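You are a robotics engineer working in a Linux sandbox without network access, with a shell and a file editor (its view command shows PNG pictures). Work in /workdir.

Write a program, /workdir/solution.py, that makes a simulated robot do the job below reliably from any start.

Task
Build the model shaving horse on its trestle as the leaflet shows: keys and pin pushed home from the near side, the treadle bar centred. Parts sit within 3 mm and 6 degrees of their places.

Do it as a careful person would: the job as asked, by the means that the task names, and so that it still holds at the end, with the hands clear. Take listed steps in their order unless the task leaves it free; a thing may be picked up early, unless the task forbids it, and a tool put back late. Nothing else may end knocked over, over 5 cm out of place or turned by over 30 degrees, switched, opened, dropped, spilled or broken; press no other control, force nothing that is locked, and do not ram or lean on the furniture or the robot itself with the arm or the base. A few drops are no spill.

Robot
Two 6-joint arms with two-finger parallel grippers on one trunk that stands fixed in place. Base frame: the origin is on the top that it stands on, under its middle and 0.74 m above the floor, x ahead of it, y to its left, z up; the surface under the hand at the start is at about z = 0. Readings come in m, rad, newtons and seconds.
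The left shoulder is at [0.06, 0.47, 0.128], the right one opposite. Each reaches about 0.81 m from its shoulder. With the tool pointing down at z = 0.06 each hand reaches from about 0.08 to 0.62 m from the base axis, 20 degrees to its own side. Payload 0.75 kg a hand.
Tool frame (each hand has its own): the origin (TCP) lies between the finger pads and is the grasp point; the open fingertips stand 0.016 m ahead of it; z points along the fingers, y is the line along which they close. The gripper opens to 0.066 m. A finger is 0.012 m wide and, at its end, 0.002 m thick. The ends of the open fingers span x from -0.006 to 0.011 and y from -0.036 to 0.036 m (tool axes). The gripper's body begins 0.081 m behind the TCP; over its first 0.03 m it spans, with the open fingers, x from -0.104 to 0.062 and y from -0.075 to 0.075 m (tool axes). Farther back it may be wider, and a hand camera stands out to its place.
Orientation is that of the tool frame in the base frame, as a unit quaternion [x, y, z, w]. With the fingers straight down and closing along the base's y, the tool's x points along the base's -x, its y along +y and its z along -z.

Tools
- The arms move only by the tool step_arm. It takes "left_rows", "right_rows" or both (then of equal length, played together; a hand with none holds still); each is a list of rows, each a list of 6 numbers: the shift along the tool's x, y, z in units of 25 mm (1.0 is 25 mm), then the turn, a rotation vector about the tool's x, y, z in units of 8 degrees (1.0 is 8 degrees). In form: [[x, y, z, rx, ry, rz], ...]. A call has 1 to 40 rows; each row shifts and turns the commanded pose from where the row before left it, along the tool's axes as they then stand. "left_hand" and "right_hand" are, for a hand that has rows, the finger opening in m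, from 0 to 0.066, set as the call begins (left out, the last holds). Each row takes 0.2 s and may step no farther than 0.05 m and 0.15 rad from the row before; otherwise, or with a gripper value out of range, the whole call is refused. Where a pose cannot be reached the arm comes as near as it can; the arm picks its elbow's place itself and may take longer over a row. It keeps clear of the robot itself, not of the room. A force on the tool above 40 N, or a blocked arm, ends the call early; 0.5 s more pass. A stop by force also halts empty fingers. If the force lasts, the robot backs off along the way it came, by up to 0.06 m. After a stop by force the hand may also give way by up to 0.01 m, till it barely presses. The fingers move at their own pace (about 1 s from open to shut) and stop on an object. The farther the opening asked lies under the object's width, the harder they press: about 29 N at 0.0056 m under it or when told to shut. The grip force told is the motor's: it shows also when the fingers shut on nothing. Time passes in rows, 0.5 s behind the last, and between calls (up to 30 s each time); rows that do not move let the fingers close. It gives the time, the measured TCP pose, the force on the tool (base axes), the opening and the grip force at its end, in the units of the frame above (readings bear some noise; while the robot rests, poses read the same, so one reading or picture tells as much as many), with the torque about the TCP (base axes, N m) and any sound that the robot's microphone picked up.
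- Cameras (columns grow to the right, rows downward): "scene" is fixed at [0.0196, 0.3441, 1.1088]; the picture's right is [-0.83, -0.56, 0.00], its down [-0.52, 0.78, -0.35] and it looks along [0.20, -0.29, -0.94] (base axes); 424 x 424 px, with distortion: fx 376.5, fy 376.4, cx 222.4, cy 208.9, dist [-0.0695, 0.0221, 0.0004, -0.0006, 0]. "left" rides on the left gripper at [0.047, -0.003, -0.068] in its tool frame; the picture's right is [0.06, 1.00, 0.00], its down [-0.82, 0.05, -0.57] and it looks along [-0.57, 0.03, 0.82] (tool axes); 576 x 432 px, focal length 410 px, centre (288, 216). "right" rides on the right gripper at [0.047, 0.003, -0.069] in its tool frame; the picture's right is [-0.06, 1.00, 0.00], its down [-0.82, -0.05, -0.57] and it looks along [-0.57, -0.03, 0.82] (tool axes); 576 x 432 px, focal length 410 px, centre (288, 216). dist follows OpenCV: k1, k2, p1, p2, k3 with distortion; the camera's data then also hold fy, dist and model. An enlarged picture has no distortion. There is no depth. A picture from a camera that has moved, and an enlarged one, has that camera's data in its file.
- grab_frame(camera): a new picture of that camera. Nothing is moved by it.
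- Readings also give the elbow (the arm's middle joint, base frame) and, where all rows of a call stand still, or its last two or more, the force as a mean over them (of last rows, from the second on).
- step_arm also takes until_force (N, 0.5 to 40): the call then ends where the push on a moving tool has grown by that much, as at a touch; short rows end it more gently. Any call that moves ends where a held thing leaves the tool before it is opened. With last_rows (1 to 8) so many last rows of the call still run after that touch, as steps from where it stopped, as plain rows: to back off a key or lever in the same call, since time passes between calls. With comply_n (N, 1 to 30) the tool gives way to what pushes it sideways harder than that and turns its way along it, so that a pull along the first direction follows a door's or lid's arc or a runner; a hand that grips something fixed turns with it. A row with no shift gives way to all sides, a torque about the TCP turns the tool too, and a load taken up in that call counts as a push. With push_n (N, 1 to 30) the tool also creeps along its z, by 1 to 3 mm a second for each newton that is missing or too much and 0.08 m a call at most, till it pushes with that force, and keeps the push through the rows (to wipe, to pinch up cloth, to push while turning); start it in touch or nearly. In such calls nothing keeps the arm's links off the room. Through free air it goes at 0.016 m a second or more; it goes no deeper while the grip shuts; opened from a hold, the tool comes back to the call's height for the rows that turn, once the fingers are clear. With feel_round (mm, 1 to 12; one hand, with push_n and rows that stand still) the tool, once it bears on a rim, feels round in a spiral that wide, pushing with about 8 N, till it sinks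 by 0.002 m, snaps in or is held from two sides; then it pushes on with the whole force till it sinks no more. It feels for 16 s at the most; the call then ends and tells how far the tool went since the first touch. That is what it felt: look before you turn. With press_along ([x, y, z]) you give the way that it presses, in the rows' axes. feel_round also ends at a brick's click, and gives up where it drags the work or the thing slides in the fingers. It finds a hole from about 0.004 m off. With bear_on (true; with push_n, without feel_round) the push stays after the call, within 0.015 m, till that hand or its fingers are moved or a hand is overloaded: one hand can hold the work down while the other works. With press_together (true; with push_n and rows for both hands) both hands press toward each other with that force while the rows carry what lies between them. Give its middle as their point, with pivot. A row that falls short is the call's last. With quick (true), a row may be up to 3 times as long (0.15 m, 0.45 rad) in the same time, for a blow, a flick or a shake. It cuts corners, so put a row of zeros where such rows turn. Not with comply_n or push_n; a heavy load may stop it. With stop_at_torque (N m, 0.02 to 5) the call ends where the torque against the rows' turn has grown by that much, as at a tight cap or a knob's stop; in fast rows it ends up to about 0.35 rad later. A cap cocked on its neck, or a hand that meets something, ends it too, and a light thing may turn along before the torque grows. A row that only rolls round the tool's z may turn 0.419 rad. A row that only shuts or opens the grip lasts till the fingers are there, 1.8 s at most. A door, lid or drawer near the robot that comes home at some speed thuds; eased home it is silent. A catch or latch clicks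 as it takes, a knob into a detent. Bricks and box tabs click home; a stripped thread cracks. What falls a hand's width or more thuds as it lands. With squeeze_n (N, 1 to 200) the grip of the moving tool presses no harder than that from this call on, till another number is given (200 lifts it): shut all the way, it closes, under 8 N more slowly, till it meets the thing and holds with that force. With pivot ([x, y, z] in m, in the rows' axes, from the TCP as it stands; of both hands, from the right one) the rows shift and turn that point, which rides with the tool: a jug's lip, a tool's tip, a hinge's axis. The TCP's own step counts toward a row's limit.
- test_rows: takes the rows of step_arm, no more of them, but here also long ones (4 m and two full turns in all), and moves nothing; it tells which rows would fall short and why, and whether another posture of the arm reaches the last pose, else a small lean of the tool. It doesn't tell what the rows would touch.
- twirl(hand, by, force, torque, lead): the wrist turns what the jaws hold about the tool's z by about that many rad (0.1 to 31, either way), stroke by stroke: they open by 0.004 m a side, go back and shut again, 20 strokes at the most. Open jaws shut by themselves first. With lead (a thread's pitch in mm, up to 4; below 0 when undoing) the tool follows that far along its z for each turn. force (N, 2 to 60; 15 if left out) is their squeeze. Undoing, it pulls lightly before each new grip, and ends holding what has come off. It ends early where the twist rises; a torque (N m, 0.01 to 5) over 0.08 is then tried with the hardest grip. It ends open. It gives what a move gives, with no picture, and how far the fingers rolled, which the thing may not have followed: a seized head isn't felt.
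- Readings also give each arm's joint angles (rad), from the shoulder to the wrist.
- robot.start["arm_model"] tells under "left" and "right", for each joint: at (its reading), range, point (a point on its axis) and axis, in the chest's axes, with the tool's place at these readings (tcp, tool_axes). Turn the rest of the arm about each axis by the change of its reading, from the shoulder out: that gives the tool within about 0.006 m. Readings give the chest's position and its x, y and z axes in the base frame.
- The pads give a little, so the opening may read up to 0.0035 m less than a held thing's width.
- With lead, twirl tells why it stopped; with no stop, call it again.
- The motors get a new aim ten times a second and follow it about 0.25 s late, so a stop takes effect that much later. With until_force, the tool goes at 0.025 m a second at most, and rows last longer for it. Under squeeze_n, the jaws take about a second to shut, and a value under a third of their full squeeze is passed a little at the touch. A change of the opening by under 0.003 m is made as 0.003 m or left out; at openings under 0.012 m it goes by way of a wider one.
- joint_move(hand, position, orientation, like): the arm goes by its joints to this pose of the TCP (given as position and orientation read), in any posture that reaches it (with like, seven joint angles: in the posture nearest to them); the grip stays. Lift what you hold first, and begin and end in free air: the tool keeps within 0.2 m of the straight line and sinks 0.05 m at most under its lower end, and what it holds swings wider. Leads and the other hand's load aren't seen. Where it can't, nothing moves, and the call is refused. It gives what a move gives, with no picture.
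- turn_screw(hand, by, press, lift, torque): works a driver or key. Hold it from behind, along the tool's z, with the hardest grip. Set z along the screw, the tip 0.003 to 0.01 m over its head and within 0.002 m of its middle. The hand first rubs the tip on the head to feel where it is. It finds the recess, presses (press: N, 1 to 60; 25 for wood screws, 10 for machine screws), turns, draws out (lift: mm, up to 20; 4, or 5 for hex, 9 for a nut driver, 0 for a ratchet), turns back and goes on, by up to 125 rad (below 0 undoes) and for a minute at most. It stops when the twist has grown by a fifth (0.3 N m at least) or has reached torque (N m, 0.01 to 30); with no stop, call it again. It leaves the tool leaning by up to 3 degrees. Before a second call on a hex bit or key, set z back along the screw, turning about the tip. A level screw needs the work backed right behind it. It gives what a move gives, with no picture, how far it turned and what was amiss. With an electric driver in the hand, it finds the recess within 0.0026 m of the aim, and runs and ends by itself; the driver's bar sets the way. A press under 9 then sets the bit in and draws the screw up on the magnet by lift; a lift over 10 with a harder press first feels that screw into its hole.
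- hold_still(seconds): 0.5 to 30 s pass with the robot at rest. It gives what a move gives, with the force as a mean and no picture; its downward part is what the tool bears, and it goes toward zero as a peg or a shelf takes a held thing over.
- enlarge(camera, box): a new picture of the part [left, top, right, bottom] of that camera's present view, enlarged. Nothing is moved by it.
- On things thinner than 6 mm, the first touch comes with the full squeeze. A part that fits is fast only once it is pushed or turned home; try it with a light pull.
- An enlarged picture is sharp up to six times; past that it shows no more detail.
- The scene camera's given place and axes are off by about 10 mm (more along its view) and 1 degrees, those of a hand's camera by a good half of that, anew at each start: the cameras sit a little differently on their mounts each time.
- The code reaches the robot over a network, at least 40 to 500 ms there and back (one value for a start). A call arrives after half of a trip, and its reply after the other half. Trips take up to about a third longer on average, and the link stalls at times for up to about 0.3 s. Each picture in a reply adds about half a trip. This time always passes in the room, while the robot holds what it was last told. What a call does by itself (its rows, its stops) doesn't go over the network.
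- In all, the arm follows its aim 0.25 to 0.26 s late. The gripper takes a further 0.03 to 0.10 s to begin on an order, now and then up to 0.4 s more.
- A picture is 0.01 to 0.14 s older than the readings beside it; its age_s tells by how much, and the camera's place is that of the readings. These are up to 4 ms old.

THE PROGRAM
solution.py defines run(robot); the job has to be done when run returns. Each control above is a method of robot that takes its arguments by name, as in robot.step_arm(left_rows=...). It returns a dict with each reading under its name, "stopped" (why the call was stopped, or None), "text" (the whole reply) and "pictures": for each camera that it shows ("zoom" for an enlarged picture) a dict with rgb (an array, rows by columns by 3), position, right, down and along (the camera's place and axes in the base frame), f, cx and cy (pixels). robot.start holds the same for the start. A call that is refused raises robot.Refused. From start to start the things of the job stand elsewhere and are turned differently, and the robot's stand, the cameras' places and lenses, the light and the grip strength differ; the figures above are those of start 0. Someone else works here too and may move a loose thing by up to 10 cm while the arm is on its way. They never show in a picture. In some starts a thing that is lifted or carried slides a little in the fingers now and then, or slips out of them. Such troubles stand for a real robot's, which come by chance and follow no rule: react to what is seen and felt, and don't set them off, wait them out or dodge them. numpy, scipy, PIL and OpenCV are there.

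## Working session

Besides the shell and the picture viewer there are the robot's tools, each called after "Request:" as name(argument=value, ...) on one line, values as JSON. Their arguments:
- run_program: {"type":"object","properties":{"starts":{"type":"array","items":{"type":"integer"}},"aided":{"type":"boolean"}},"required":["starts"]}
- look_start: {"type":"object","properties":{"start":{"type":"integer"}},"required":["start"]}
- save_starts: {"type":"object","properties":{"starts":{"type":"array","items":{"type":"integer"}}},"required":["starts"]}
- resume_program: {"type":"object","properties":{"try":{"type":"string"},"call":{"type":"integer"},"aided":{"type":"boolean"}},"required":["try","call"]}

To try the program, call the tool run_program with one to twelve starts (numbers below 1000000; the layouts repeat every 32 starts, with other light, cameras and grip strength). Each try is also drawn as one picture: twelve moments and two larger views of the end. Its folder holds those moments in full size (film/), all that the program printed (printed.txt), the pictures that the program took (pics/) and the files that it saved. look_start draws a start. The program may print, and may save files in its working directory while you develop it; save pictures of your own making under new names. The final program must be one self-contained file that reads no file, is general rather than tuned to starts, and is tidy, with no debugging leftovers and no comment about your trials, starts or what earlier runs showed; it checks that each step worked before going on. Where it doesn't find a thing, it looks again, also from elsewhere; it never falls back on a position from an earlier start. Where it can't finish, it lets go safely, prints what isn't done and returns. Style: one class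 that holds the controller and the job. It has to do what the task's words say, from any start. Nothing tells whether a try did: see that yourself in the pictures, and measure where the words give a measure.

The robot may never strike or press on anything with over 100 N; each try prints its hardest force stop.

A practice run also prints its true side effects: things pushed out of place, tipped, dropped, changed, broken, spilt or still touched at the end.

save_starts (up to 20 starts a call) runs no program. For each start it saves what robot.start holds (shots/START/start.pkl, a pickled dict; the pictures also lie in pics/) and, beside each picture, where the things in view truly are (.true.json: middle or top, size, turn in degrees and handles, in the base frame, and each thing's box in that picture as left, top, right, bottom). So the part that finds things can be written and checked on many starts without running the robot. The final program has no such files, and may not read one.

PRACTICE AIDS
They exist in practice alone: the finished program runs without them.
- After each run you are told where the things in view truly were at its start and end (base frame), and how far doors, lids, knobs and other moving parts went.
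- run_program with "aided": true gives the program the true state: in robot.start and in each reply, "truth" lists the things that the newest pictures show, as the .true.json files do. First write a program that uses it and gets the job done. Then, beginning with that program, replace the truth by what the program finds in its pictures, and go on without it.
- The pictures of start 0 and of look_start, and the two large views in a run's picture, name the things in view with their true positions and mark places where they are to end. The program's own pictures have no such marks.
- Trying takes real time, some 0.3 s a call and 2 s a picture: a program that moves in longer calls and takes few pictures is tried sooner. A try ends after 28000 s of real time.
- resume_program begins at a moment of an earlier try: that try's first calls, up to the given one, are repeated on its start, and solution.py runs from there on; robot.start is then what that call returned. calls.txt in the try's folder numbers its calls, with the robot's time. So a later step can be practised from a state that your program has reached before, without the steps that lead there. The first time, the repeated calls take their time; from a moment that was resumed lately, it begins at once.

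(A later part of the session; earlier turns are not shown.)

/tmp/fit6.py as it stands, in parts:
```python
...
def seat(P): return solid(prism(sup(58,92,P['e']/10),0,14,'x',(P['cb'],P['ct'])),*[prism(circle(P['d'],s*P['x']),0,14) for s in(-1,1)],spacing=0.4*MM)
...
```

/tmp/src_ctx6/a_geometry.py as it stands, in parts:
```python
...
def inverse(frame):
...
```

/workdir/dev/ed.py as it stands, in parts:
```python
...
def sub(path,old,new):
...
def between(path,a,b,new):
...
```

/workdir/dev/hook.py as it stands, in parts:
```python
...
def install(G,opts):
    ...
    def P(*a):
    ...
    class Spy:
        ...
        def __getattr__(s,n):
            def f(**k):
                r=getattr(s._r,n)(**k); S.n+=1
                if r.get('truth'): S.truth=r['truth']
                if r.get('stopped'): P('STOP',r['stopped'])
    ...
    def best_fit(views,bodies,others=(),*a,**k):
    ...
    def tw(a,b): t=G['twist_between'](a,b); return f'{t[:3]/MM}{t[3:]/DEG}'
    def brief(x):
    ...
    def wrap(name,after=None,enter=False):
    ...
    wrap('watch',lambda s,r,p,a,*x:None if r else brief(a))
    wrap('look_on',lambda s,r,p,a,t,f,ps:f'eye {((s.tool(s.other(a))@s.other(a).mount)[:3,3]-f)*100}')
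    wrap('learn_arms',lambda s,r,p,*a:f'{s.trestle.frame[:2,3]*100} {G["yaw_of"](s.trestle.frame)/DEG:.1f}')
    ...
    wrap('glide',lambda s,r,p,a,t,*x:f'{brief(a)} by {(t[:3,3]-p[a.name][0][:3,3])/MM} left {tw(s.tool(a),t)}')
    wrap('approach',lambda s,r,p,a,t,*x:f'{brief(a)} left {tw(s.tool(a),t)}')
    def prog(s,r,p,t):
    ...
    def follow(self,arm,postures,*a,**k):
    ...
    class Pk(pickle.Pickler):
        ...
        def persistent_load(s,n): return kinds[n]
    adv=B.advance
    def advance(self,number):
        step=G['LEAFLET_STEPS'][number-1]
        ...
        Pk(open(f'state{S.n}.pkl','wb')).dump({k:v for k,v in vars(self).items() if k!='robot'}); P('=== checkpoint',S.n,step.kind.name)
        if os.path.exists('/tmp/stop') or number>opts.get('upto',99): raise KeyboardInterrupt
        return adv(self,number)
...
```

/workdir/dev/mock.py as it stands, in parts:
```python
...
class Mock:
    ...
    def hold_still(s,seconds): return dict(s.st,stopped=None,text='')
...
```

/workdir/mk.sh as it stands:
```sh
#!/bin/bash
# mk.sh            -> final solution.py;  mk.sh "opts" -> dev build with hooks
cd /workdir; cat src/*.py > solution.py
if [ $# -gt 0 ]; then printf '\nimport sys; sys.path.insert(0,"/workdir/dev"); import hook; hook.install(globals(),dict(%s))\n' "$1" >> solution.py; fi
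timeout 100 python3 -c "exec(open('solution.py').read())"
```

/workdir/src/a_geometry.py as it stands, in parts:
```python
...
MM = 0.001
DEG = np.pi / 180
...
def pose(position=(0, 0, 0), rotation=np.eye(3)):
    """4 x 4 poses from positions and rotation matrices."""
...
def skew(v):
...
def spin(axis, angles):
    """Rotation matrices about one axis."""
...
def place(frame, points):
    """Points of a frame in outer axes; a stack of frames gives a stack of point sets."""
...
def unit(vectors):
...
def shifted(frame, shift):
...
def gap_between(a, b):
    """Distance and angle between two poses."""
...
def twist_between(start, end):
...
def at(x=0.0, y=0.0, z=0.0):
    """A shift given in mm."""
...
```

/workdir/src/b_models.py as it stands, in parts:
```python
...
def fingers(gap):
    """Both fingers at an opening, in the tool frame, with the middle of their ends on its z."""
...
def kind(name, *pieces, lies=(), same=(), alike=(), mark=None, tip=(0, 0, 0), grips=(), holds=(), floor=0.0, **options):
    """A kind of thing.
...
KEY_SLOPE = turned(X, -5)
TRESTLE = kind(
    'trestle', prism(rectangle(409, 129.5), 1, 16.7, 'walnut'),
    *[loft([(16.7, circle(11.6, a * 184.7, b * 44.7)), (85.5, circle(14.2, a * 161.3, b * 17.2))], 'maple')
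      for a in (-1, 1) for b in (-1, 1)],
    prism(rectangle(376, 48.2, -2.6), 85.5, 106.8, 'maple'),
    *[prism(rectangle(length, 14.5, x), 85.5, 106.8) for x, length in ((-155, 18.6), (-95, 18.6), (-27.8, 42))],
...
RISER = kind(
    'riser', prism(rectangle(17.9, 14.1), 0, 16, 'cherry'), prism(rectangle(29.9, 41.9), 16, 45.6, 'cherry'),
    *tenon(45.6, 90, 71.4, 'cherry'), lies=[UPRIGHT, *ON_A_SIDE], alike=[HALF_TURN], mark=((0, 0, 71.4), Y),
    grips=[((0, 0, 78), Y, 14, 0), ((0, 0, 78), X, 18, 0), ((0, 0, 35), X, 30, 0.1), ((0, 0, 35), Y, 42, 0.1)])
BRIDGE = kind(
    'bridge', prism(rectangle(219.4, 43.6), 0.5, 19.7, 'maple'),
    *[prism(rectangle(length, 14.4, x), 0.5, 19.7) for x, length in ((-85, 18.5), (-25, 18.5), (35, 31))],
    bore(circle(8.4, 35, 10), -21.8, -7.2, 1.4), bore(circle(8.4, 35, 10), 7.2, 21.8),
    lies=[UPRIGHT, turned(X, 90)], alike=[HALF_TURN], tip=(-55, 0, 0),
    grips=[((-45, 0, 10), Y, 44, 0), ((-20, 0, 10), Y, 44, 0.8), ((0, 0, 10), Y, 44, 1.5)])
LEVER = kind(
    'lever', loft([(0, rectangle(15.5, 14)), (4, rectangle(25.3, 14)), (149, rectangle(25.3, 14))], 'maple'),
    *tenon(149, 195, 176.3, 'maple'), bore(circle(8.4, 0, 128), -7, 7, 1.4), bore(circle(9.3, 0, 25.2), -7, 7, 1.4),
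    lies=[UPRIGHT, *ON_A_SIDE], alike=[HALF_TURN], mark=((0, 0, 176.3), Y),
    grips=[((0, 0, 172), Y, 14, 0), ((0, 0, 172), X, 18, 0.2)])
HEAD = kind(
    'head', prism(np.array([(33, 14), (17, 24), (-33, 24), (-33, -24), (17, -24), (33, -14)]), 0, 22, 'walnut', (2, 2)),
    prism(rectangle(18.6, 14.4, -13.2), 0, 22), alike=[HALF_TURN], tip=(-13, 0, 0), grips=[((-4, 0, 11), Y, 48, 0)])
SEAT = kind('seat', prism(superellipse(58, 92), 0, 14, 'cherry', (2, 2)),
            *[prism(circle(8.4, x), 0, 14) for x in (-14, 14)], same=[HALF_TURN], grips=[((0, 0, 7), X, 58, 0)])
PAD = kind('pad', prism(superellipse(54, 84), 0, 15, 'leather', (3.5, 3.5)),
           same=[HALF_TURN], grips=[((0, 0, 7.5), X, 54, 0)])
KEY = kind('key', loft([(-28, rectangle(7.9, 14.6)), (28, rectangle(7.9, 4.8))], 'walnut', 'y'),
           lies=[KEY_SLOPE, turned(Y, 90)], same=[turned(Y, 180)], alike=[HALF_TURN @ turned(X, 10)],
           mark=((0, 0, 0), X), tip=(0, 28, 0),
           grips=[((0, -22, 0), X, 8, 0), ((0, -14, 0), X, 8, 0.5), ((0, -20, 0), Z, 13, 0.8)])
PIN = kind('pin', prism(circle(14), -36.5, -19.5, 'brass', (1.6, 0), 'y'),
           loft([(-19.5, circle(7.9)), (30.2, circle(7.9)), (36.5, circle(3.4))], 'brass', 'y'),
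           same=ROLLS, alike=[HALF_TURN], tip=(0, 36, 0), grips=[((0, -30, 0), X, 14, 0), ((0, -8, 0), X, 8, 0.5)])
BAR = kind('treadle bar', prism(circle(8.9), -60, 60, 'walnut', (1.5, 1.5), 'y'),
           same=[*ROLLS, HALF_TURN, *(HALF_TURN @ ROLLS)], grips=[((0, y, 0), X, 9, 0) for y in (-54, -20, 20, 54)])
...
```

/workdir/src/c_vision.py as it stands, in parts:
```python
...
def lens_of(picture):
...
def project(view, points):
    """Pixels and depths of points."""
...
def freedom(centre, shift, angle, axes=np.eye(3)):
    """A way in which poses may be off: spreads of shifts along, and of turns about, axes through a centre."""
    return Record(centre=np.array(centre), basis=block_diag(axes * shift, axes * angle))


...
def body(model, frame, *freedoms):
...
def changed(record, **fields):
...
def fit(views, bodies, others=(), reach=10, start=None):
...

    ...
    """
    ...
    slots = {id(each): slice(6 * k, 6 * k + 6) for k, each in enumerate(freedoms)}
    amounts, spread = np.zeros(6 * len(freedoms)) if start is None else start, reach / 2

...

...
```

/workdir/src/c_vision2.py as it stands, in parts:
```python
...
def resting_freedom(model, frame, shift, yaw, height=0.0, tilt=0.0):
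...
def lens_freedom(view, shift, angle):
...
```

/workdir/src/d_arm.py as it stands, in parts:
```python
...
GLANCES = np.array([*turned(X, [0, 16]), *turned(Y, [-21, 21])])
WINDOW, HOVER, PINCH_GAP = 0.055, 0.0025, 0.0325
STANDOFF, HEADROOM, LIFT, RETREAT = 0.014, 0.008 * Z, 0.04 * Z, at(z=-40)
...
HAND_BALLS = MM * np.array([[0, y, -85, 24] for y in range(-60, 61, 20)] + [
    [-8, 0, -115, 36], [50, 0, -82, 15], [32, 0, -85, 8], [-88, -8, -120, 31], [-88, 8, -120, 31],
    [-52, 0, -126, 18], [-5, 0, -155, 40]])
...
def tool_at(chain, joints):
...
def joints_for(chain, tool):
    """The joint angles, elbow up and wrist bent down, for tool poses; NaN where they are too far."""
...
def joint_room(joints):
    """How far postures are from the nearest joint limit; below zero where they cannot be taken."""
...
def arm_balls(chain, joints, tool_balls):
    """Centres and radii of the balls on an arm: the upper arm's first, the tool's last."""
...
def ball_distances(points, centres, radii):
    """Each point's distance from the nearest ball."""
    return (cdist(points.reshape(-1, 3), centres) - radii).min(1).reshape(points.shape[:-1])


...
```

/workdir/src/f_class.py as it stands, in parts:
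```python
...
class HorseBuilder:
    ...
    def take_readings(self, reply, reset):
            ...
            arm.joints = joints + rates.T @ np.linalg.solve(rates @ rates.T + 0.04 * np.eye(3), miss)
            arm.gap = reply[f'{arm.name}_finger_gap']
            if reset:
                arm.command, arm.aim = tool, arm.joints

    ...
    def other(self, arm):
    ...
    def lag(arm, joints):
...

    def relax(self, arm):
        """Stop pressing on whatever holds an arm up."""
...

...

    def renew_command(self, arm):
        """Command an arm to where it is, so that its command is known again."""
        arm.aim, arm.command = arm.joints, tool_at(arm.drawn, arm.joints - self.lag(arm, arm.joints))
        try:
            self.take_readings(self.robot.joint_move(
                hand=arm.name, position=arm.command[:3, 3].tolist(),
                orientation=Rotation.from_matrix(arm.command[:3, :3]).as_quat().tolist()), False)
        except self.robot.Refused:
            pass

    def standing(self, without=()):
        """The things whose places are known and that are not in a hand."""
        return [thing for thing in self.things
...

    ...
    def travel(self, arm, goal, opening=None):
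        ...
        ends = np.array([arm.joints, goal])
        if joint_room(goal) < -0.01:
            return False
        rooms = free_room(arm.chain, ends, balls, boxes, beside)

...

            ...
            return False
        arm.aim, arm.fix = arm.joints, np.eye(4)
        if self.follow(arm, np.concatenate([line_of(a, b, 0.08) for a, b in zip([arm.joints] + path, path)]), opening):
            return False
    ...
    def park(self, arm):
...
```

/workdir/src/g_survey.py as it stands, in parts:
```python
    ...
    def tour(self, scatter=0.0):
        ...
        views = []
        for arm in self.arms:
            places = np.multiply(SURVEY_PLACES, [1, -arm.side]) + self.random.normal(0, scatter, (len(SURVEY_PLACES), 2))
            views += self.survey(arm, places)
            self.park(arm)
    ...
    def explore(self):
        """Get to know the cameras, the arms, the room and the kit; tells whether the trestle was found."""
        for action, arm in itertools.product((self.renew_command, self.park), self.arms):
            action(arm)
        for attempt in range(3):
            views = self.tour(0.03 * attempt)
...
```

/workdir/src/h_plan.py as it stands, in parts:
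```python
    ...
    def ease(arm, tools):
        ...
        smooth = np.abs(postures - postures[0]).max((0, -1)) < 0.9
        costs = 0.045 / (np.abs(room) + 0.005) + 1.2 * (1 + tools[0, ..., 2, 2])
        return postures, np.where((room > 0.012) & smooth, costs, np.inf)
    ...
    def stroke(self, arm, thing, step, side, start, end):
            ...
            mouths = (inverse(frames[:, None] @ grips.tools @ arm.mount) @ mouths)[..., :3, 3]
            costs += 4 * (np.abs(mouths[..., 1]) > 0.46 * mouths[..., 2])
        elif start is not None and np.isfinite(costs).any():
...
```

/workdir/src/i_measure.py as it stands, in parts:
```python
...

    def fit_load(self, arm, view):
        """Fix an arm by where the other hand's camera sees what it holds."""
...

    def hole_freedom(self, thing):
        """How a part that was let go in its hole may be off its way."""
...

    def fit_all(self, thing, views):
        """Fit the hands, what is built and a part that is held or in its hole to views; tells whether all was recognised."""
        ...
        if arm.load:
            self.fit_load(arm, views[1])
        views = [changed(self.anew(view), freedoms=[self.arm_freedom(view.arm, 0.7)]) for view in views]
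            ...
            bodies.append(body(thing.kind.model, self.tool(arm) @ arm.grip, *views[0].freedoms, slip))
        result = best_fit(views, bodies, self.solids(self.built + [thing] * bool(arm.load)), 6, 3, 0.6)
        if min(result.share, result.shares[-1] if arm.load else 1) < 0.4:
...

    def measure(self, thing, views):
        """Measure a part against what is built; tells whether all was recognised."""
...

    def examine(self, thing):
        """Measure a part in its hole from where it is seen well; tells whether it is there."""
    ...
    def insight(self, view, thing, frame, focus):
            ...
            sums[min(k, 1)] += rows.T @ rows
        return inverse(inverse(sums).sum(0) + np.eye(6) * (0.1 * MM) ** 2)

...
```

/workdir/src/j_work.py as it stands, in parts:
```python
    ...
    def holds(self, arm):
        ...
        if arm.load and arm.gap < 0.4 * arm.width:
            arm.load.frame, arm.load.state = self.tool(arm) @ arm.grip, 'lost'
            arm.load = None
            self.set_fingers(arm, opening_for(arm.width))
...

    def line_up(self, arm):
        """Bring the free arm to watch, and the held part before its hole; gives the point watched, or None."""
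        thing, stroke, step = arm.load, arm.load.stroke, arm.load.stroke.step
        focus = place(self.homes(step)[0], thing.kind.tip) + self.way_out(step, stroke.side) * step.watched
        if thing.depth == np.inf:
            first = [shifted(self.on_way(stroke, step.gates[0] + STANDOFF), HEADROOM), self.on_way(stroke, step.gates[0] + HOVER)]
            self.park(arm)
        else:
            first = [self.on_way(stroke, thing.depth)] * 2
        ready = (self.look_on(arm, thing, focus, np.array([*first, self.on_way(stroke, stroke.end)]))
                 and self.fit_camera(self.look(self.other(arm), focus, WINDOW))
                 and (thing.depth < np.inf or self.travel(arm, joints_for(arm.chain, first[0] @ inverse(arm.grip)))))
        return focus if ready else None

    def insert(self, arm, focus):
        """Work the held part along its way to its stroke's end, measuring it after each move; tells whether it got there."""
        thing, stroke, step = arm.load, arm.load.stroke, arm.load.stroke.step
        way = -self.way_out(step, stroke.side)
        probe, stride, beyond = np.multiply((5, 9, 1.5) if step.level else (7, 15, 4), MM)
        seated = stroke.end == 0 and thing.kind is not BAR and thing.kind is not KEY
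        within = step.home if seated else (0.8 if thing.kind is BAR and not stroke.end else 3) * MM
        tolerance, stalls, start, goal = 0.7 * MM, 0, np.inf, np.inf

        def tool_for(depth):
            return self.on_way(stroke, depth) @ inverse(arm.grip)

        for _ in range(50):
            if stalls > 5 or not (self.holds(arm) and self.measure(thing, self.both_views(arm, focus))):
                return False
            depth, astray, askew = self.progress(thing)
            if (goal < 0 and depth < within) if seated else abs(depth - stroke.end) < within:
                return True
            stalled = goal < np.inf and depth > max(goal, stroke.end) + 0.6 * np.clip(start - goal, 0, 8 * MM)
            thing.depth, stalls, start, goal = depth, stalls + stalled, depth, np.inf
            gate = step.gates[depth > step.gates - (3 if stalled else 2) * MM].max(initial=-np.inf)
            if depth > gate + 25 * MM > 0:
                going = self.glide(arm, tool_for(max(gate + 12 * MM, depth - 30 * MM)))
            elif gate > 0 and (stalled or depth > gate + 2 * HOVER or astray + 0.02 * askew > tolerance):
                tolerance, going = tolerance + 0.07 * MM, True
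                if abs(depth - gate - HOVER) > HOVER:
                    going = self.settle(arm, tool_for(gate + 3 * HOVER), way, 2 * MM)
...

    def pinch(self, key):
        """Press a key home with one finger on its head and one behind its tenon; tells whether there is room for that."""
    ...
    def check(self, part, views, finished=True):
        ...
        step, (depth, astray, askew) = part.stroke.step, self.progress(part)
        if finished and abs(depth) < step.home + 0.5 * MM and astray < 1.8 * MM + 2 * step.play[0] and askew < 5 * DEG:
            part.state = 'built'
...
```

```bash
cd /workdir; ./lg 032_start101 203 560 | grep -v -E "build|approach|fit_grip|fit_load| A #|locate|inspect|release" | cut -c1-100 | awk 'NR<=70'
```

```text
203 === checkpoint 203 bridge
206 plan bridge:loose@[28.3 33.2 0.3] L cost 1.0 at [-45. 0. 17.] z [0. 0. -1.] w 44 side 1 end 0 
206 > pick L bridge:loose@[28.3 33.2 0.3]
212 glide L by [0.5 -0.5 -20.8] left [-0.6 -0.2 0.4][-0.1 -0.1 -0.6] 
217 squeeze gap 43.4 
218 glide L by [0. 0. 40.] left [4. -0.4 3.6][-0.2 -0.5 0.2] 
219 < pick (11s)
221 look_on eye [15.4 -26.7 1.9] (7s)
222 fit_camera R sh 0.68 [-0.1 -1.4 -0.][0.2 -0.1 -0.] 
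223 > insert L
225 fit_camera L sh 0.91 [-0.9 1.7 -1.3][-1.2 -0.3 -0.6] 
225 depth 60.0 off [-3.2 3.5 0.] ang [-0.1 3. 0.2] 
241 depth 46.3 off [1.4 -0.3 0.] ang [0. 0.3 0.2] 
251 depth 44.7 off [2.2 1.5 0.] ang [-1.1 -0.2 0.2] 
261 depth 45.6 off [5.1 2.3 0.] ang [0. 0.1 0.9] 
267 depth 45.8 off [0.2 0.5 0.] ang [-0. 0.2 0.2] 
268 glide L by [0. 0. -8.6] left [-0. 0.1 -6.6][0.6 0.4 0.1] 
270 depth 44.2 off [0.9 0.6 0.] ang [0.4 0.2 0.2] 
278 depth 46.4 off [0.4 -0.5 0.] ang [-0.1 -0.1 0.] 
279 glide L by [0. 0. -9.2] left [-0.2 0.6 -6.6][0.6 0.4 0.1] 
281 depth 44.3 off [1.3 -0.1 0.] ang [0.2 0.3 0.1] 
291 depth 47.5 off [-1.6 -0.5 0.] ang [-0. 0.5 -0.5] 
295 depth 46.4 off [0.3 0.2 0.] ang [0.1 -0.2 0.2] 
296 glide L by [0. 0. -9.2] left [-0.5 2.1 -6.7][0.6 0.4 0.1] 
298 depth 44.3 off [3.3 1.3 0.] ang [0.4 0.2 0.4] 
302 depth 47.3 off [0.2 -0.1 0.] ang [-0.1 -0.1 -0.] 
303 glide L by [0. 0. -10.1] left [-0.5 1.3 -6.5][0.7 0.4 0.] 
305 depth 44.2 off [1.5 0.4 0.] ang [0.3 0.2 -0.] 
313 depth 46.5 off [0.3 0.2 0.] ang [0.1 -0.1 0.] 
314 glide L by [0. 0. -9.3] left [-0.4 2. -6.4][0.5 0.4 0.2] 
316 depth 44.3 off [2.8 1.1 0.] ang [0.4 0.3 0.1] 
320 depth 45.8 off [-0.8 -0.3 0.] ang [0.1 0.1 -0.2] 
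330 depth 46.7 off [-0.2 -0.4 0.] ang [0. 0. -0.] 
331 glide L by [0. 0. -9.5] left [-0.1 1.1 -6.7][0.6 0.4 0.2] 
333 depth 44.2 off [0.8 -0.1 0.] ang [0.4 0.2 -0.] 
337 < insert False (100s)
337 depth 46.0 off [0. 0.5 0.] ang [-0.1 -0.1 -0.3] 
338 glide L by [0. 0. 5.7] left [-0.5 0.7 -0.8][-0. 0.1 0.3] 
341 look_on eye [15.4 -27.1 1.3] (14s)
342 fit_camera R sh 0.70 [0.2 -2.8 0.][0.3 0.2 -0.2] 
343 > insert L
345 fit_camera L sh 0.72 [0.6 -0.6 -0.3][-0.4 0.7 0.2] 
345 depth 66.0 off [6.2 3. 0.] ang [-0.2 -0.3 -0.6] 
357 depth 45.9 off [2.3 1.1 0.] ang [0. 0.4 0.5] 
367 depth 47.0 off [1. 0.9 0.] ang [-0.2 0.1 0.3] 
377 depth 46.0 off [5.3 2.5 0.] ang [-0.1 0.2 0.7] 
385 depth 46.9 off [0.2 -0.3 0.] ang [-0.1 -0.1 0.1] 
386 glide L by [0. 0. -9.7] left [-0.5 1.3 -6.1][0.6 0.3 -0.1] 
388 depth 44.2 off [-3.2 -2. 0.] ang [0.3 0.4 -0.5] 
394 depth 46.0 off [4. 1.1 0.] ang [-0.2 0.3 0.7] 
404 depth 45.7 off [-0.6 -1.4 0.] ang [-0.3 2.9 0.1] 
412 depth 46.0 off [1.8 1.3 0.] ang [0.2 -0.1 0.2] 
422 depth 47.5 off [-0. -0.5 0.] ang [0.1 0.1 0.2] 
423 glide L by [0. 0. -10.3] left [-0.1 2.1 -6.1][0.7 -0. 0.3] 
425 depth 44.2 off [-3.3 -2.4 0.] ang [0.2 0.4 -0.7] 
429 depth 46.8 off [-0.4 -0.6 0.] ang [-0.2 0.2 -0.2] 
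437 depth 46.5 off [0.4 0.7 0.] ang [-0.3 0.2 -0.3] 
447 depth 45.8 off [0.1 1.1 0.] ang [-0.1 0.2 0.1] 
457 depth 47.0 off [0.4 -0.8 0.] ang [0.1 0.2 0.1] 
463 depth 47.0 off [1. 0.5 0.] ang [-0.1 -0. -0.] 
473 depth 46.5 off [-0.4 -1.1 0.] ang [-0.1 0. 0.2] 
483 depth 46.6 off [0. 0.4 0.] ang [-0.1 0. -0.1] 
484 glide L by [0. 0. -9.4] left [0.1 1.6 -6.5][0.8 0.4 -0.] 
486 depth 44.1 off [1.5 0.4 0.] ang [0.2 0.4 0.] 
494 depth 46.7 off [-0.9 -0.5 0.] ang [-0.1 0.2 -0.1] 
504 depth 47.2 off [-0.5 -0.6 0.] ang [0. -0.1 0.] 
505 glide L by [0. 0. -10.] left [-0.3 1.6 -6.2][0.8 0.4 0.] 
507 depth 44.2 off [0.7 -0.5 0.] ang [0.4 0.3 0.1] 
515 depth 46.8 off [-0.1 0.6 0.] ang [0.1 0.1 -0.1] 
516 glide L by [0. 0. -9.6] left [0.5 1.7 -6.7][0.6 0.2 0.1] 
```

```bash
cd /workdir; ./lg 032_start101 241 300 " A #|fit_all|fit_load|fit_grip|progress" | cut -c1-120 | head -24; ./ov 032_start101 1 $(./lg 032_start101 261 267 "fit_all" | grep -o '#[0-9]*' | tr -d '#')
```

```text
241 fit_load sh 0.78 [0. -1. -0.9][0.2 0.1 0.3] 
241 A #38 sh 0.74/0.77 [261. 255.][5. 545.] arm [0. -1. -0.6][0.2 -0.2 0.1] 
241 depth 46.3 off [1.4 -0.3 0.] ang [0. 0.3 0.2] 
251 fit_load sh 0.71 [1. -1.6 -0.3][0.1 1.1 0.2] 
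251 A #39 sh 0.71/0.73 [252. 212.][5. 528.] arm [1.2 -1.8 -0.2][-0. 1.1 0.3] 
251 depth 44.7 off [2.2 1.5 0.] ang [-1.1 -0.2 0.2] 
261 fit_load sh 0.80 [2.4 -5.5 0.1][0.1 0.3 0.6] 
261 A #40 sh 0.73/0.77 [249. 257.][4. 536.] arm [2.1 -5. -0.3][-0.1 -0.1 0.6] 
261 depth 45.6 off [5.1 2.3 0.] ang [0. 0.1 0.9] 
267 fit_load sh 0.75 [1.1 -0.9 -0.2][0.1 0.1 0.2] 
267 A #41 sh 0.71/0.74 [249. 239.][10. 525.] arm [0.8 -0.4 -0.2][0. -0.1 0.2] 
267 depth 45.8 off [0.2 0.5 0.] ang [-0. 0.2 0.2] 
270 fit_load sh 0.80 [0.3 -1. 0.2][0.6 0. 0.1] 
270 A #42 sh 0.73/0.75 [245. 222.][12. 524.] arm [0. -0.1 0.4][-0.1 0.3 0.] 
270 depth 44.2 off [0.9 0.6 0.] ang [0.4 0.2 0.2] 
278 A #43 sh 0.71/0.74 [246. 252.][3. 528.] arm [0.3 -0.3 -0.3][-0. 0. -0.] 
278 depth 46.4 off [0.4 -0.5 0.] ang [-0.1 -0.1 0.] 
281 A #44 sh 0.71/0.75 [243. 216.][5. 515.] arm [0.1 -0.5 0.2][-0. 0. 0.1] 
281 depth 44.3 off [1.3 -0.1 0.] ang [0.2 0.3 0.1] 
291 A #45 sh 0.72/0.74 [252. 249.][5. 536.] arm [-0.3 0.4 -0.3][0.2 -0.4 -0.2] 
291 depth 47.5 off [-1.6 -0.5 0.] ang [-0. 0.5 -0.5] 
295 A #46 sh 0.71/0.74 [257. 239.][5. 529.] arm [0. -0.4 -0.1][0.1 -0.1 0.] 
295 depth 46.4 off [0.3 0.2 0.] ang [0.1 -0.2 0.2] 
298 fit_grip sh 0.79 gap 43.4 [0.5 0.2 0.7][-0.9 1.6 -0.2]#47 
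```

View /tmp/m.png

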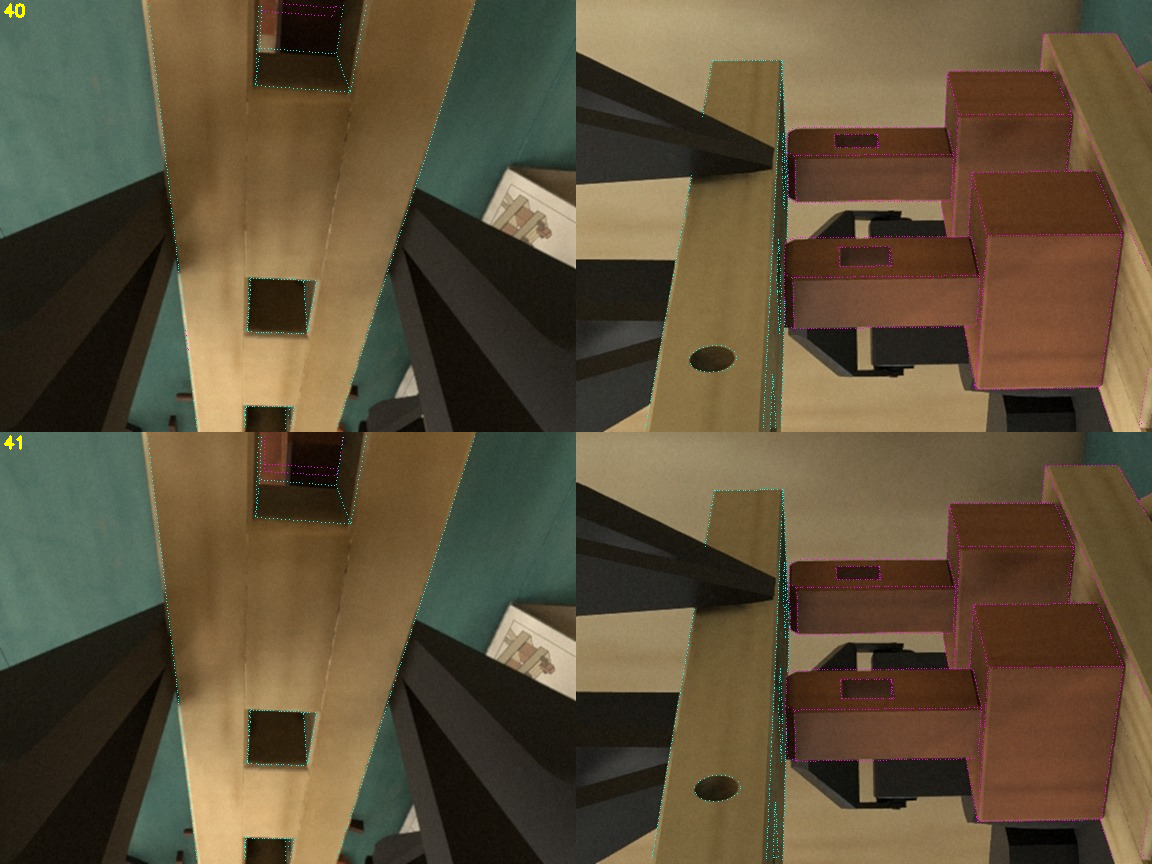

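```bash
cd /workdir; cat dev/ed.py; grep -n "gates" src/*.py | cut -c1-60
```

```text
import os
def _p(path): return '/workdir/'+path if '/' in path or '.' in path else f'/workdir/src/{path}.py'
def sub(path,old,new):
    path=_p(path); s=open(path).read(); assert s.count(old)==1,(path,old[:50],s.count(old)); open(path,'w').write(s.replace(old,new))
def between(path,a,b,new):
    path=_p(path); s=open(path).read(); i=s.index(a); j=s.index(b,i) if b else len(s); open(path,'w').write(s[:i]+new+s[j:])
src/b_models.py:95:def step(kind, on, seat, way, gates, born
src/b_models.py:98:    Depths are distances from the seat. T
src/b_models.py:102:    return Record(kind=kind, on=on, seat
src/h_plan.py:39:        lead = out * (step.gates[0] + STAND
src/h_plan.py:42:            mouths = pose(place(frames, thi
src/i_measure.py:89:            slip = self.grip_freedom(arm
src/j_work.py:94:        rise = rise * step.rise * np.clip(d
src/j_work.py:112:            first = [shifted(self.on_way(s
src/j_work.py:141:            gate = step.gates[depth > step
src/j_work.py:174:            if astray < 20 * MM and thing.
src/j_work.py:175:                self.glide(arm, shifted(se
```

```bash
cd /workdir; cp -r src /tmp/src_032; sed -i 's/step\.gates\[0\]/step.gate/g' src/*.py; cat > /tmp/e.py <<'E'
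import sys; sys.path.insert(0,'/workdir/dev')
from ed import *
between('b_models','def step(kind','', '''def step(kind, on, seat, way, gate, borne, watched, home, rise=0.0, pauses=(), play=(0.4, 0.3, 0.3, 0.4, 0.4, 0.4)):
    """A step of the leaflet: a part goes to its seat on an earlier step's part (0 is the trestle), along a way.

    Depths are distances from the seat. The part meets its hole at the gate, stays up by itself from the depth borne
    on, is looked at where its tip is at the depth watched, is in its place from the depth home on, and may be taken
    anew at the pauses. It enters higher by the rise, and sits with a play in mm and degrees.
    """
    return Record(kind=kind, on=on, seat=seat, way=way, level=way[2] == 0, gate=gate * MM, borne=borne * MM,
                  watched=watched * MM, home=home * MM, rise=rise * MM, ends=np.multiply([0, *pauses], MM),
                  play=np.multiply(play, np.repeat([MM, DEG], 3)))


def key_step(on, height, rise):
    return step(KEY, on, at(0, 1, height) @ KEY_SLOPE, Y, 36, 16, 36, 1.8, rise, play=(0.4, 1.5, 0.5, 1, 2, 1.5))


# Till the first key holds its tail down, the bridge hangs forward and tilts the risers with it.
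LEAFLET_STEPS = (
    *[step(RISER, 0, at(x, 0, 90.8), -Z, 16, 8, 25, 2.8, play=(0.7, 0.3, 0.4, 0.4, 1.2, 0.5)) for x in (-155, -95)],
    step(BRIDGE, 0, at(-70, 0, 136.4), -Z, 44.2, 34, 25, 7, play=(1.2, 0.4, 0.7, 0.6, 1.8, 0.4)),
    key_step(1, 70.3, 5), key_step(2, 70.3, 3.5),
    step(LEVER, 0, at(-34.6, 0, 18.2), -Z, 138, 120, 114, 2.8, play=(1.5, 0.3, 0.7, 0.3, 1.2, 0.6)),
    step(PIN, 3, at(35, -3.6, 10), Y, 54.7, 30, 55, 2, pauses=(12, 26), play=(0.3, 1, 0.3, 0.5, 0, 0.5)),
    step(BAR, 6, at(0, 0, 25.2), Y, 67, 46, 7, 1.8, pauses=(10, 20, 31, 41), play=(0.3, 1.5, 0.4, 2, 0, 2)),
    step(HEAD, 6, at(13.2, 0, 149), -Z, 46, 36, 30, 2.8, play=(0.4, 0.3, 0.4, 0.7, 1, 1)), key_step(6, 175.3, 3.5),
    step(SEAT, 0, at(130, 0, 106.8), -Z, 21.5, 14, 15, 2.2), step(PAD, 0, at(130, 0, 120.8), -Z, 7.5, 4, 8, 2.2))
''')
sub('c_vision','''    """A way in which poses may be off: spreads of shifts along, and of turns about, axes through a centre."""
    return Record(centre=np.array(centre), basis=block_diag(axes * shift, axes * angle))''','''    """A way in which poses may be off: spreads of shifts along, and of turns about, axes through a centre."""
    return Record(centre=np.array(centre), basis=block_diag(axes * shift, axes * angle), guess=np.zeros(6))''')
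sub('c_vision','np.zeros(6 * len(freedoms)) if start is None','np.concatenate([each.guess for each in freedoms]) if start is None')
sub('d_arm','''    return (cdist(points.reshape(-1, 3), centres) - radii).min(1).reshape(points.shape[:-1])''','''    batches = np.array_split(points.reshape(-1, 3), points.size // 3000 + 1)
    return np.concatenate([(cdist(batch, centres) - radii).min(1) for batch in batches]).reshape(points.shape[:-1])''')
sub('f_class','''            arm.gap = reply[f'{arm.name}_finger_gap']
''','''            arm.gap, arm.reading = reply[f'{arm.name}_finger_gap'], list(reply[f'{arm.name}_joint angles'])
''')
sub('f_class','''                hand=arm.name, position=arm.command[:3, 3].tolist(),
''','''                hand=arm.name, position=arm.command[:3, 3].tolist(), like=arm.reading,
''')
sub('f_class','''        arm.aim, arm.fix = arm.joints, np.eye(4)
''','''        arm.slack, arm.fix = arm.slack / 2, np.eye(4)
        self.renew_command(arm)
''')
sub('f_class','''        if joint_room(goal) < -0.01:
            return False
''','''        if joint_room(goal) < -0.01 or np.abs(goal - arm.joints).max() < 0.04:
            return joint_room(goal) >= -0.01
''')
sub('f_class','''    def relax(self, arm):''','''    def wiggle(self, arm, tool, way, radius):
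        """Press toward a pose while circling about it, so that a part finds its way past a rim."""
        shares = np.linspace(0, 1, 25)
        offsets = spin(way, 6 * np.pi * shares) @ unit(np.cross(way, X + Y + Z)) * radius * np.sin(np.pi * shares)[:, None]
        postures = self.posture(arm, shifted(tool, offsets))
        return np.abs(postures - arm.joints).max() < 0.5 and not self.follow(arm, postures)

    def relax(self, arm):''')
sub('h_plan','''        costs = 0.045 / (np.abs(room) + 0.005) + 1.2 * (1 + tools[0, ..., 2, 2])''','''        stretch = np.maximum(0.95 - postures[..., 2].min(0), 0)
        costs = 0.045 / (np.abs(room) + 0.005) + 1.2 * (1 + tools[0, ..., 2, 2]) + 12 * stretch ** 2''')
sub('h_plan','''            costs += 4 * (np.abs''','''            costs += 2 * (np.abs''')
between('i_measure','    def fit_load','    def hole_freedom','''    def fit_load(self, arm, views):
        """Fix an arm by where the other hand's camera sees what it holds."""
        error = freedom(self.tool(arm)[:3, 3], 2 * MM, 0.7 * DEG)
        held = body(arm.load.kind.model, self.tool(arm) @ arm.grip, error, self.grip_freedom(arm, 0.3))
        result = best_fit(views, [held], self.solids([arm.load]), 12, 10, 0.72)
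        if result.share > 0.5 and result.hits.sum() > 12:
            arm.fix = result.frames[0] @ inverse(held.frame) @ arm.fix

    def assembly(self):
        """Bodies for the trestle and the parts that are built, each at its seat and with its play."""
        frame = self.trestle.frame
        bodies = {0: body(TRESTLE.model, frame, resting_freedom(TRESTLE.model, frame, 1 * MM, 0.3 * DEG))}
        for number, step in enumerate(LEAFLET_STEPS, 1):
            if self.in_place(number):
                part, parent, middle = self.parts[number], bodies[step.on], pose(step.kind.model.middle)
                frame = parent.frame @ step.seat @ step.kind.same[part.stroke.home]
                last = parent.frame @ inverse(self.parts[step.on].frame) @ part.frame
                play = freedom((frame @ middle)[:3, 3], step.play[:3], step.play[3:], parent.frame[:3, :3])
                play.guess = np.clip(np.linalg.pinv(play.basis) @ twist_between(frame @ middle, last @ middle), -3, 3)
                bodies[number] = body(step.kind.model, frame, *parent.freedoms, play)
        return list(bodies.values())

''')
sub('i_measure','def fit_all(self, thing, views):','def fit_all(self, thing, views, earlier):')
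sub('i_measure','self.fit_load(arm, views[1])','self.fit_load(arm, [self.anew(views[1]), *earlier])')
sub('i_measure','''        result = best_fit(views, bodies, self.solids(self.built + [thing] * bool(arm.load)), 6, 3, 0.6)''','''        earlier = [changed(view, freedoms=[lens_freedom(view, 1 * MM, 0.3 * DEG)]) for view in earlier]
        result = best_fit(views + earlier, bodies, self.solids(self.built + [thing] * bool(arm.load)), 6 if arm.load else 12, 3, 0.6)''')
between('i_measure','    def measure','    def examine','''    def measure(self, thing, views, earlier=()):
        """Measure a part against what is built, maybe also by views from where an arm was; tells whether all was recognised."""
        for view in views:
            if view.arm.load:
                self.fit_grip(view.arm, view, 0.1)
            if gap_between(view.arm.fix, np.eye(4))[0] == 0:
                self.fit_camera(view)
        return (self.fit_all(thing, views, earlier)
                or any([self.fit_camera(view) for view in views]) and self.fit_all(thing, views, earlier))

    def both_views(self, arm, focus):
        """The view from the hand at work, and a close one from the hand that looks on."""
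        return [self.look(arm), self.look(self.other(arm), focus, WINDOW)]

    def measure_load(self, arm, post, twice):
        """Measure a held part, if wished from both stands of the arm that looks on; tells whether all was recognised."""
        views, onlooker = self.both_views(arm, post.focus), self.other(arm)
        seen = self.measure(arm.load, views)
        if twice or not seen:
            earlier = [self.anew(views[1])] * seen
            post.stands.reverse()
            if self.travel(onlooker, post.stands[0]):
                seen = self.measure(arm.load, [views[0], self.look(onlooker, post.focus, WINDOW)], earlier) or seen
        return seen

''')
between('i_measure','        return inverse(inverse(sums)','','''        sight = focus - view.frame[:3, 3]
        bias = block_diag(np.outer(sight, sight) * 0.007 ** 2, -skew(unit(sight)) @ skew(unit(sight)) * (0.35 * MM) ** 2)
        return inverse(inverse(sums).sum(0) + bias + np.eye(6) * (0.1 * MM) ** 2)

    def look_on(self, worker, thing, focus, poses):
        """Bring the free arm's camera to where it best shows a held part meet its place, clear of the part's poses.

        Gives the point watched, that stand and the best one to go with it, and whether one alone is too few; or None.
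        """
        arm, tools = self.other(worker), poses @ inverse(worker.grip)
        postures = np.r_[joints_for(worker.chain, np.r_[tools, tools[-1:] @ RETREAT]), worker.joints[None]]
        centres, radii = self.balls(worker, postures[np.isfinite(postures).all(1)])
        grid = np.array(list(itertools.product(np.arange(0, 360, 15) * DEG, np.array([3, 12, 24, 38, 55]) * DEG,
                                               (0.17, 0.23, 0.31, 0.42), np.arange(-150, 181, 30) * DEG)))
        numbers, cameras, stands = self.viewpoints(arm, focus, grid, (centres.reshape(-1, 3), np.tile(radii, len(centres))), GLANCES)
        costs = (2 * grid[numbers, 2] + 0.02 / joint_room(stands) - 2 * np.sum(cameras[:, :3, 2] * unit(focus - cameras[:, :3, 3]), 1)
                 + thing.failures * self.random.uniform(0, 0.3, len(numbers)))
        order = np.argsort(costs)
        order = order[np.unique(numbers[order] // 48, return_index=True)[1]]
        lens = lens_of(self.robot.start['pictures'][worker.name])
        known, gains = np.zeros((2, 1, 6, 6)), np.zeros((2, len(order), 6, 6))
        for stage, (frame, tool, posture) in enumerate(zip(poses[1:], tools[1:], postures[1:])):
            own = Record(frame=tool @ worker.mount, blockers=[(fingers(worker.gap), tool)], balls=None, **lens)
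            known[stage] = self.insight(own, thing, frame, focus) + np.eye(6) / (3 * MM) ** 2
            for slot, k in enumerate(order):
                view = changed(own, frame=cameras[k], focal=grid[numbers[k], 2] * lens['centre'][1] / WINDOW,
                               blockers=own.blockers + [(fingers(arm.gap), cameras[k] @ inverse(arm.mount))],
                               balls=arm_balls(worker.chain, posture, HAND_BALLS))
                view.centre = 2 * view.centre - project(view, focus)[0]
                gains[stage, slot] = self.insight(view, thing, frame, focus)

        def doubt(information):
            return np.log(np.trace(inverse(information), axis1=-2, axis2=-1)).sum(0) / 2

        costs, stands = costs[order], stands[order]
        for first in np.argsort(costs + doubt(known + gains))[:4]:
            if self.travel(arm, stands[first]):
                known = known + gains[:, [first]]
                second = np.argmin(costs / 2 + doubt(known + gains) + 0.04 * np.abs(stands - stands[first]).sum(1))
                spread = np.sqrt(np.trace(inverse(known[0, 0])[:3, :3]))
                return Record(focus=focus, stands=list(stands[[first, second]]), spread=spread)
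        return None
''')
sub('j_work','''            arm.load.frame, arm.load.state = self.tool(arm) @ arm.grip, 'lost'
''','''            frame = self.tool(arm) @ arm.grip
            arm.load.frame, arm.load.state = shifted(frame, -place(frame, arm.load.kind.model.corners)[:, 2].min() * Z), 'lost'
''')
between('j_work','    def line_up','    def pinch','''    def line_up(self, arm):
        """Bring the free arm to its post, and the held part before its hole; gives that post, or None."""
        thing, stroke, step = arm.load, arm.load.stroke, arm.load.stroke.step
        focus = place(self.homes(step)[0], thing.kind.tip) + self.way_out(step, stroke.side) * step.watched
        if thing.depth == np.inf:
            first = [shifted(self.on_way(stroke, step.gate + STANDOFF), HEADROOM), self.on_way(stroke, step.gate + HOVER)]
            self.park(arm)
        else:
            first = [self.on_way(stroke, thing.depth)] * 2
        post = self.look_on(arm, thing, focus, np.array([*first, self.on_way(stroke, stroke.end)]))
        ready = (post and self.fit_camera(self.look(self.other(arm), focus, WINDOW))
                 and (thing.depth < np.inf or self.travel(arm, joints_for(arm.chain, first[0] @ inverse(arm.grip)))))
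        return post if ready else None

    def insert(self, arm, post):
        """Work the held part along its way to its stroke's end, measuring it after each move; tells whether it got there."""
        thing, stroke, step = arm.load, arm.load.stroke, arm.load.stroke.step
        way = -self.way_out(step, stroke.side)
        probe, stride, beyond = np.multiply((5, 9, 1.5) if step.level else (7, 15, 4), MM)
        seated = stroke.end == 0 and thing.kind is not BAR and thing.kind is not KEY
        within = 3 * MM if stroke.end or thing.kind is KEY else min(0.7 * step.home, 2 * MM)
        tolerance, stalls, start, goal = 0.7 * MM, 0, np.inf, np.inf

        def tool_for(depth):
            return self.on_way(stroke, depth) @ inverse(arm.grip)

        for _ in range(50):
            twice = post.spread > 0.8 * MM or (stalls > 1 and goal == np.inf)
            if stalls > 7 or not (self.holds(arm) and self.measure_load(arm, post, twice)):
                return False
            depth, astray, askew = self.progress(thing)
            if (goal < 0 and depth < within) if seated else abs(depth - stroke.end) < within:
                return True
            goal = max(goal, stroke.end)
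            stalled = goal < np.inf and depth > goal + 0.6 * np.clip(start - goal, 0, 8 * MM)
            thing.depth, stalls, start, goal = depth, stalls + stalled, depth, np.inf
            deepest = -beyond * (1 + stalls / 3) if seated else stroke.end + 1 * MM * (thing.kind is KEY)
            outside = depth > step.gate - (3 if stalled else 2) * MM
            if stalled and stalls % 2:
                goal = max(depth - probe, deepest)
                going = self.wiggle(arm, tool_for(goal), way, (2 + stalls / 3) * MM)
            elif outside and (stalled or depth > step.gate + 2 * HOVER or astray + 0.02 * askew > tolerance):
                tolerance, going = tolerance + 0.07 * MM, True
                if abs(depth - step.gate - HOVER) > HOVER:
                    going = self.approach(arm, tool_for(step.gate + 3 * HOVER), way, not stalled)
                going = going and self.settle(arm, tool_for(step.gate + HOVER), way, 0.9 * MM)
            elif outside:
                tolerance, goal = 0.7 * MM, step.gate - probe
                going = self.glide(arm, shifted(self.tool(arm), way * (depth - goal)), 3 * MM)
            elif stalled or depth < stroke.end:
                going = self.glide(arm, tool_for(max(depth + 4 * MM * stalled, stroke.end + 1 * MM)), 3 * MM)
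            else:
                goal = max(depth - stride * np.clip(2 - astray / HOVER, 0.35, 1), deepest)
                going = self.glide(arm, tool_for(goal), 3 * MM)
            stalls += 2 * (not going)
        return False

    def carry_out(self, arm):
        """Insert the held part, let it go and measure it; if it will not go in, lay it down again."""
        thing, stroke, step = arm.load, arm.load.stroke, arm.load.stroke.step
        for _ in range(2):
            post = self.line_up(arm)
            arrived = post is not None and self.insert(arm, post)
            if not self.holds(arm):
                return
            thing.frame, thing.failures = self.tool(arm) @ arm.grip, thing.failures + (not arrived)
            thing.depth, astray, _ = self.progress(thing)
            if arrived or (astray < 20 * MM and thing.depth < step.borne):
                self.release(arm, 'started')
                return self.check(thing, self.both_views(arm, place(thing.frame, thing.kind.tip)), thing.kind is not KEY)
            if astray < 20 * MM and thing.depth < step.gate + 2 * HOVER:
                self.glide(arm, shifted(self.tool(arm), self.way_out(step, stroke.side) * (step.gate + 3 * HOVER - thing.depth)))
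            thing.depth = np.inf
        self.put_down(arm)

''')
sub('j_work','abs(depth) < step.home + 0.5 * MM and astray < 1.8 * MM + 2 * step.play[0] and askew < 5 * DEG','abs(depth) < step.home and astray < 1.8 * MM + 2 * step.play[0] and askew < 5 * DEG + step.play[4]')
sub('dev/hook.py',"""f'eye {((s.tool(s.other(a))@s.other(a).mount)[:3,3]-f)*100}')""","""'NONE' if r is None else f'spread {r.spread/MM:.2f} eyes '+' '.join(str(((G["tool_at"](s.other(a).chain,q)@s.other(a).mount)[:3,3]-f)*100) for q in r.stands))""")
sub('dev/hook.py',"    wrap('approach',","    wrap('wiggle',lambda s,r,p,a,t,*x:f'{brief(a)} r {x[1]/MM:.1f} left {tw(s.tool(a),t)}')\n    wrap('approach',")
sub('dev/hook.py',"                r=getattr(s._r,n)(**k); S.n+=1\n","                if time.time()-S.t0>opts.get('tmax',2400) or os.path.exists('/tmp/kill'): raise KeyboardInterrupt\n                r=getattr(s._r,n)(**k); S.n+=1\n")
sub('dev/hook.py',"    adv=B.advance\n","""    fl=B.find_leaflet
    def find_leaflet(self,views):
        self.robot.hold_still(seconds=0.5); d={k:v for k,v in vars(self).items() if k!='robot'}
        Pk(open('views.pkl','wb')).dump((d,[G['changed'](v,tone=None) for v in views],S.truth)); return fl(self,views)
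    B.find_leaflet=find_leaflet
    adv=B.advance
""")
sub('dev/hook.py',"or number>opts.get('upto',99):","or number>opts.get('upto',99) or sum(t.failures for t in self.things)>opts.get('fails',5):")
E
python3 /tmp/e.py && ./mk.sh "" && grep -n "step.gates\|\.gates" src/*.py dev/hook.py
```

```text
(no output)
```

```bash
cd /workdir; cat > /tmp/e.py <<'E'
import sys; sys.path.insert(0,'/workdir/dev')
from ed import *
sub('f_class','''        if joint_room(goal) < -0.01 or np.abs(goal - arm.joints).max() < 0.04:
            return joint_room(goal) >= -0.01
''','''        if joint_room(goal) < -0.01:
            return False
        if opening is None and np.abs(goal - arm.joints).max() < 0.04:
            return True
''')
between('f_class','    def renew_command','    def standing','''    def renew_command(self, arm):
        """Command an arm to where it is, so that its command, which drifts with each row, is known again."""
        arm.aim, command = arm.joints, tool_at(arm.drawn, arm.joints - self.lag(arm, arm.joints))
        try:
            reply = self.robot.joint_move(hand=arm.name, position=command[:3, 3].tolist(), like=arm.reading,
                                          orientation=Rotation.from_matrix(command[:3, :3]).as_quat().tolist())
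        except self.robot.Refused:
            return
        arm.command = command
        self.take_readings(reply, bool(reply['stopped']))

''')
sub('g_survey','''        for action, arm in itertools.product((self.renew_command, self.park), self.arms):
            action(arm)
''','''        for arm in self.arms:
            self.park(arm)
''')
sub('dev/hook.py',"                r=getattr(s._r,n)(**k); S.n+=1\n","                try: r=getattr(s._r,n)(**k); S.n+=1\n                except s.Refused as e: S.n+=1; P('REFUSED',n,str(e)[:200]); raise\n")
E
python3 /tmp/e.py && ./mk.sh "tmax=2100"; rm -f /tmp/stop /tmp/kill
```

```text
(no output)
```

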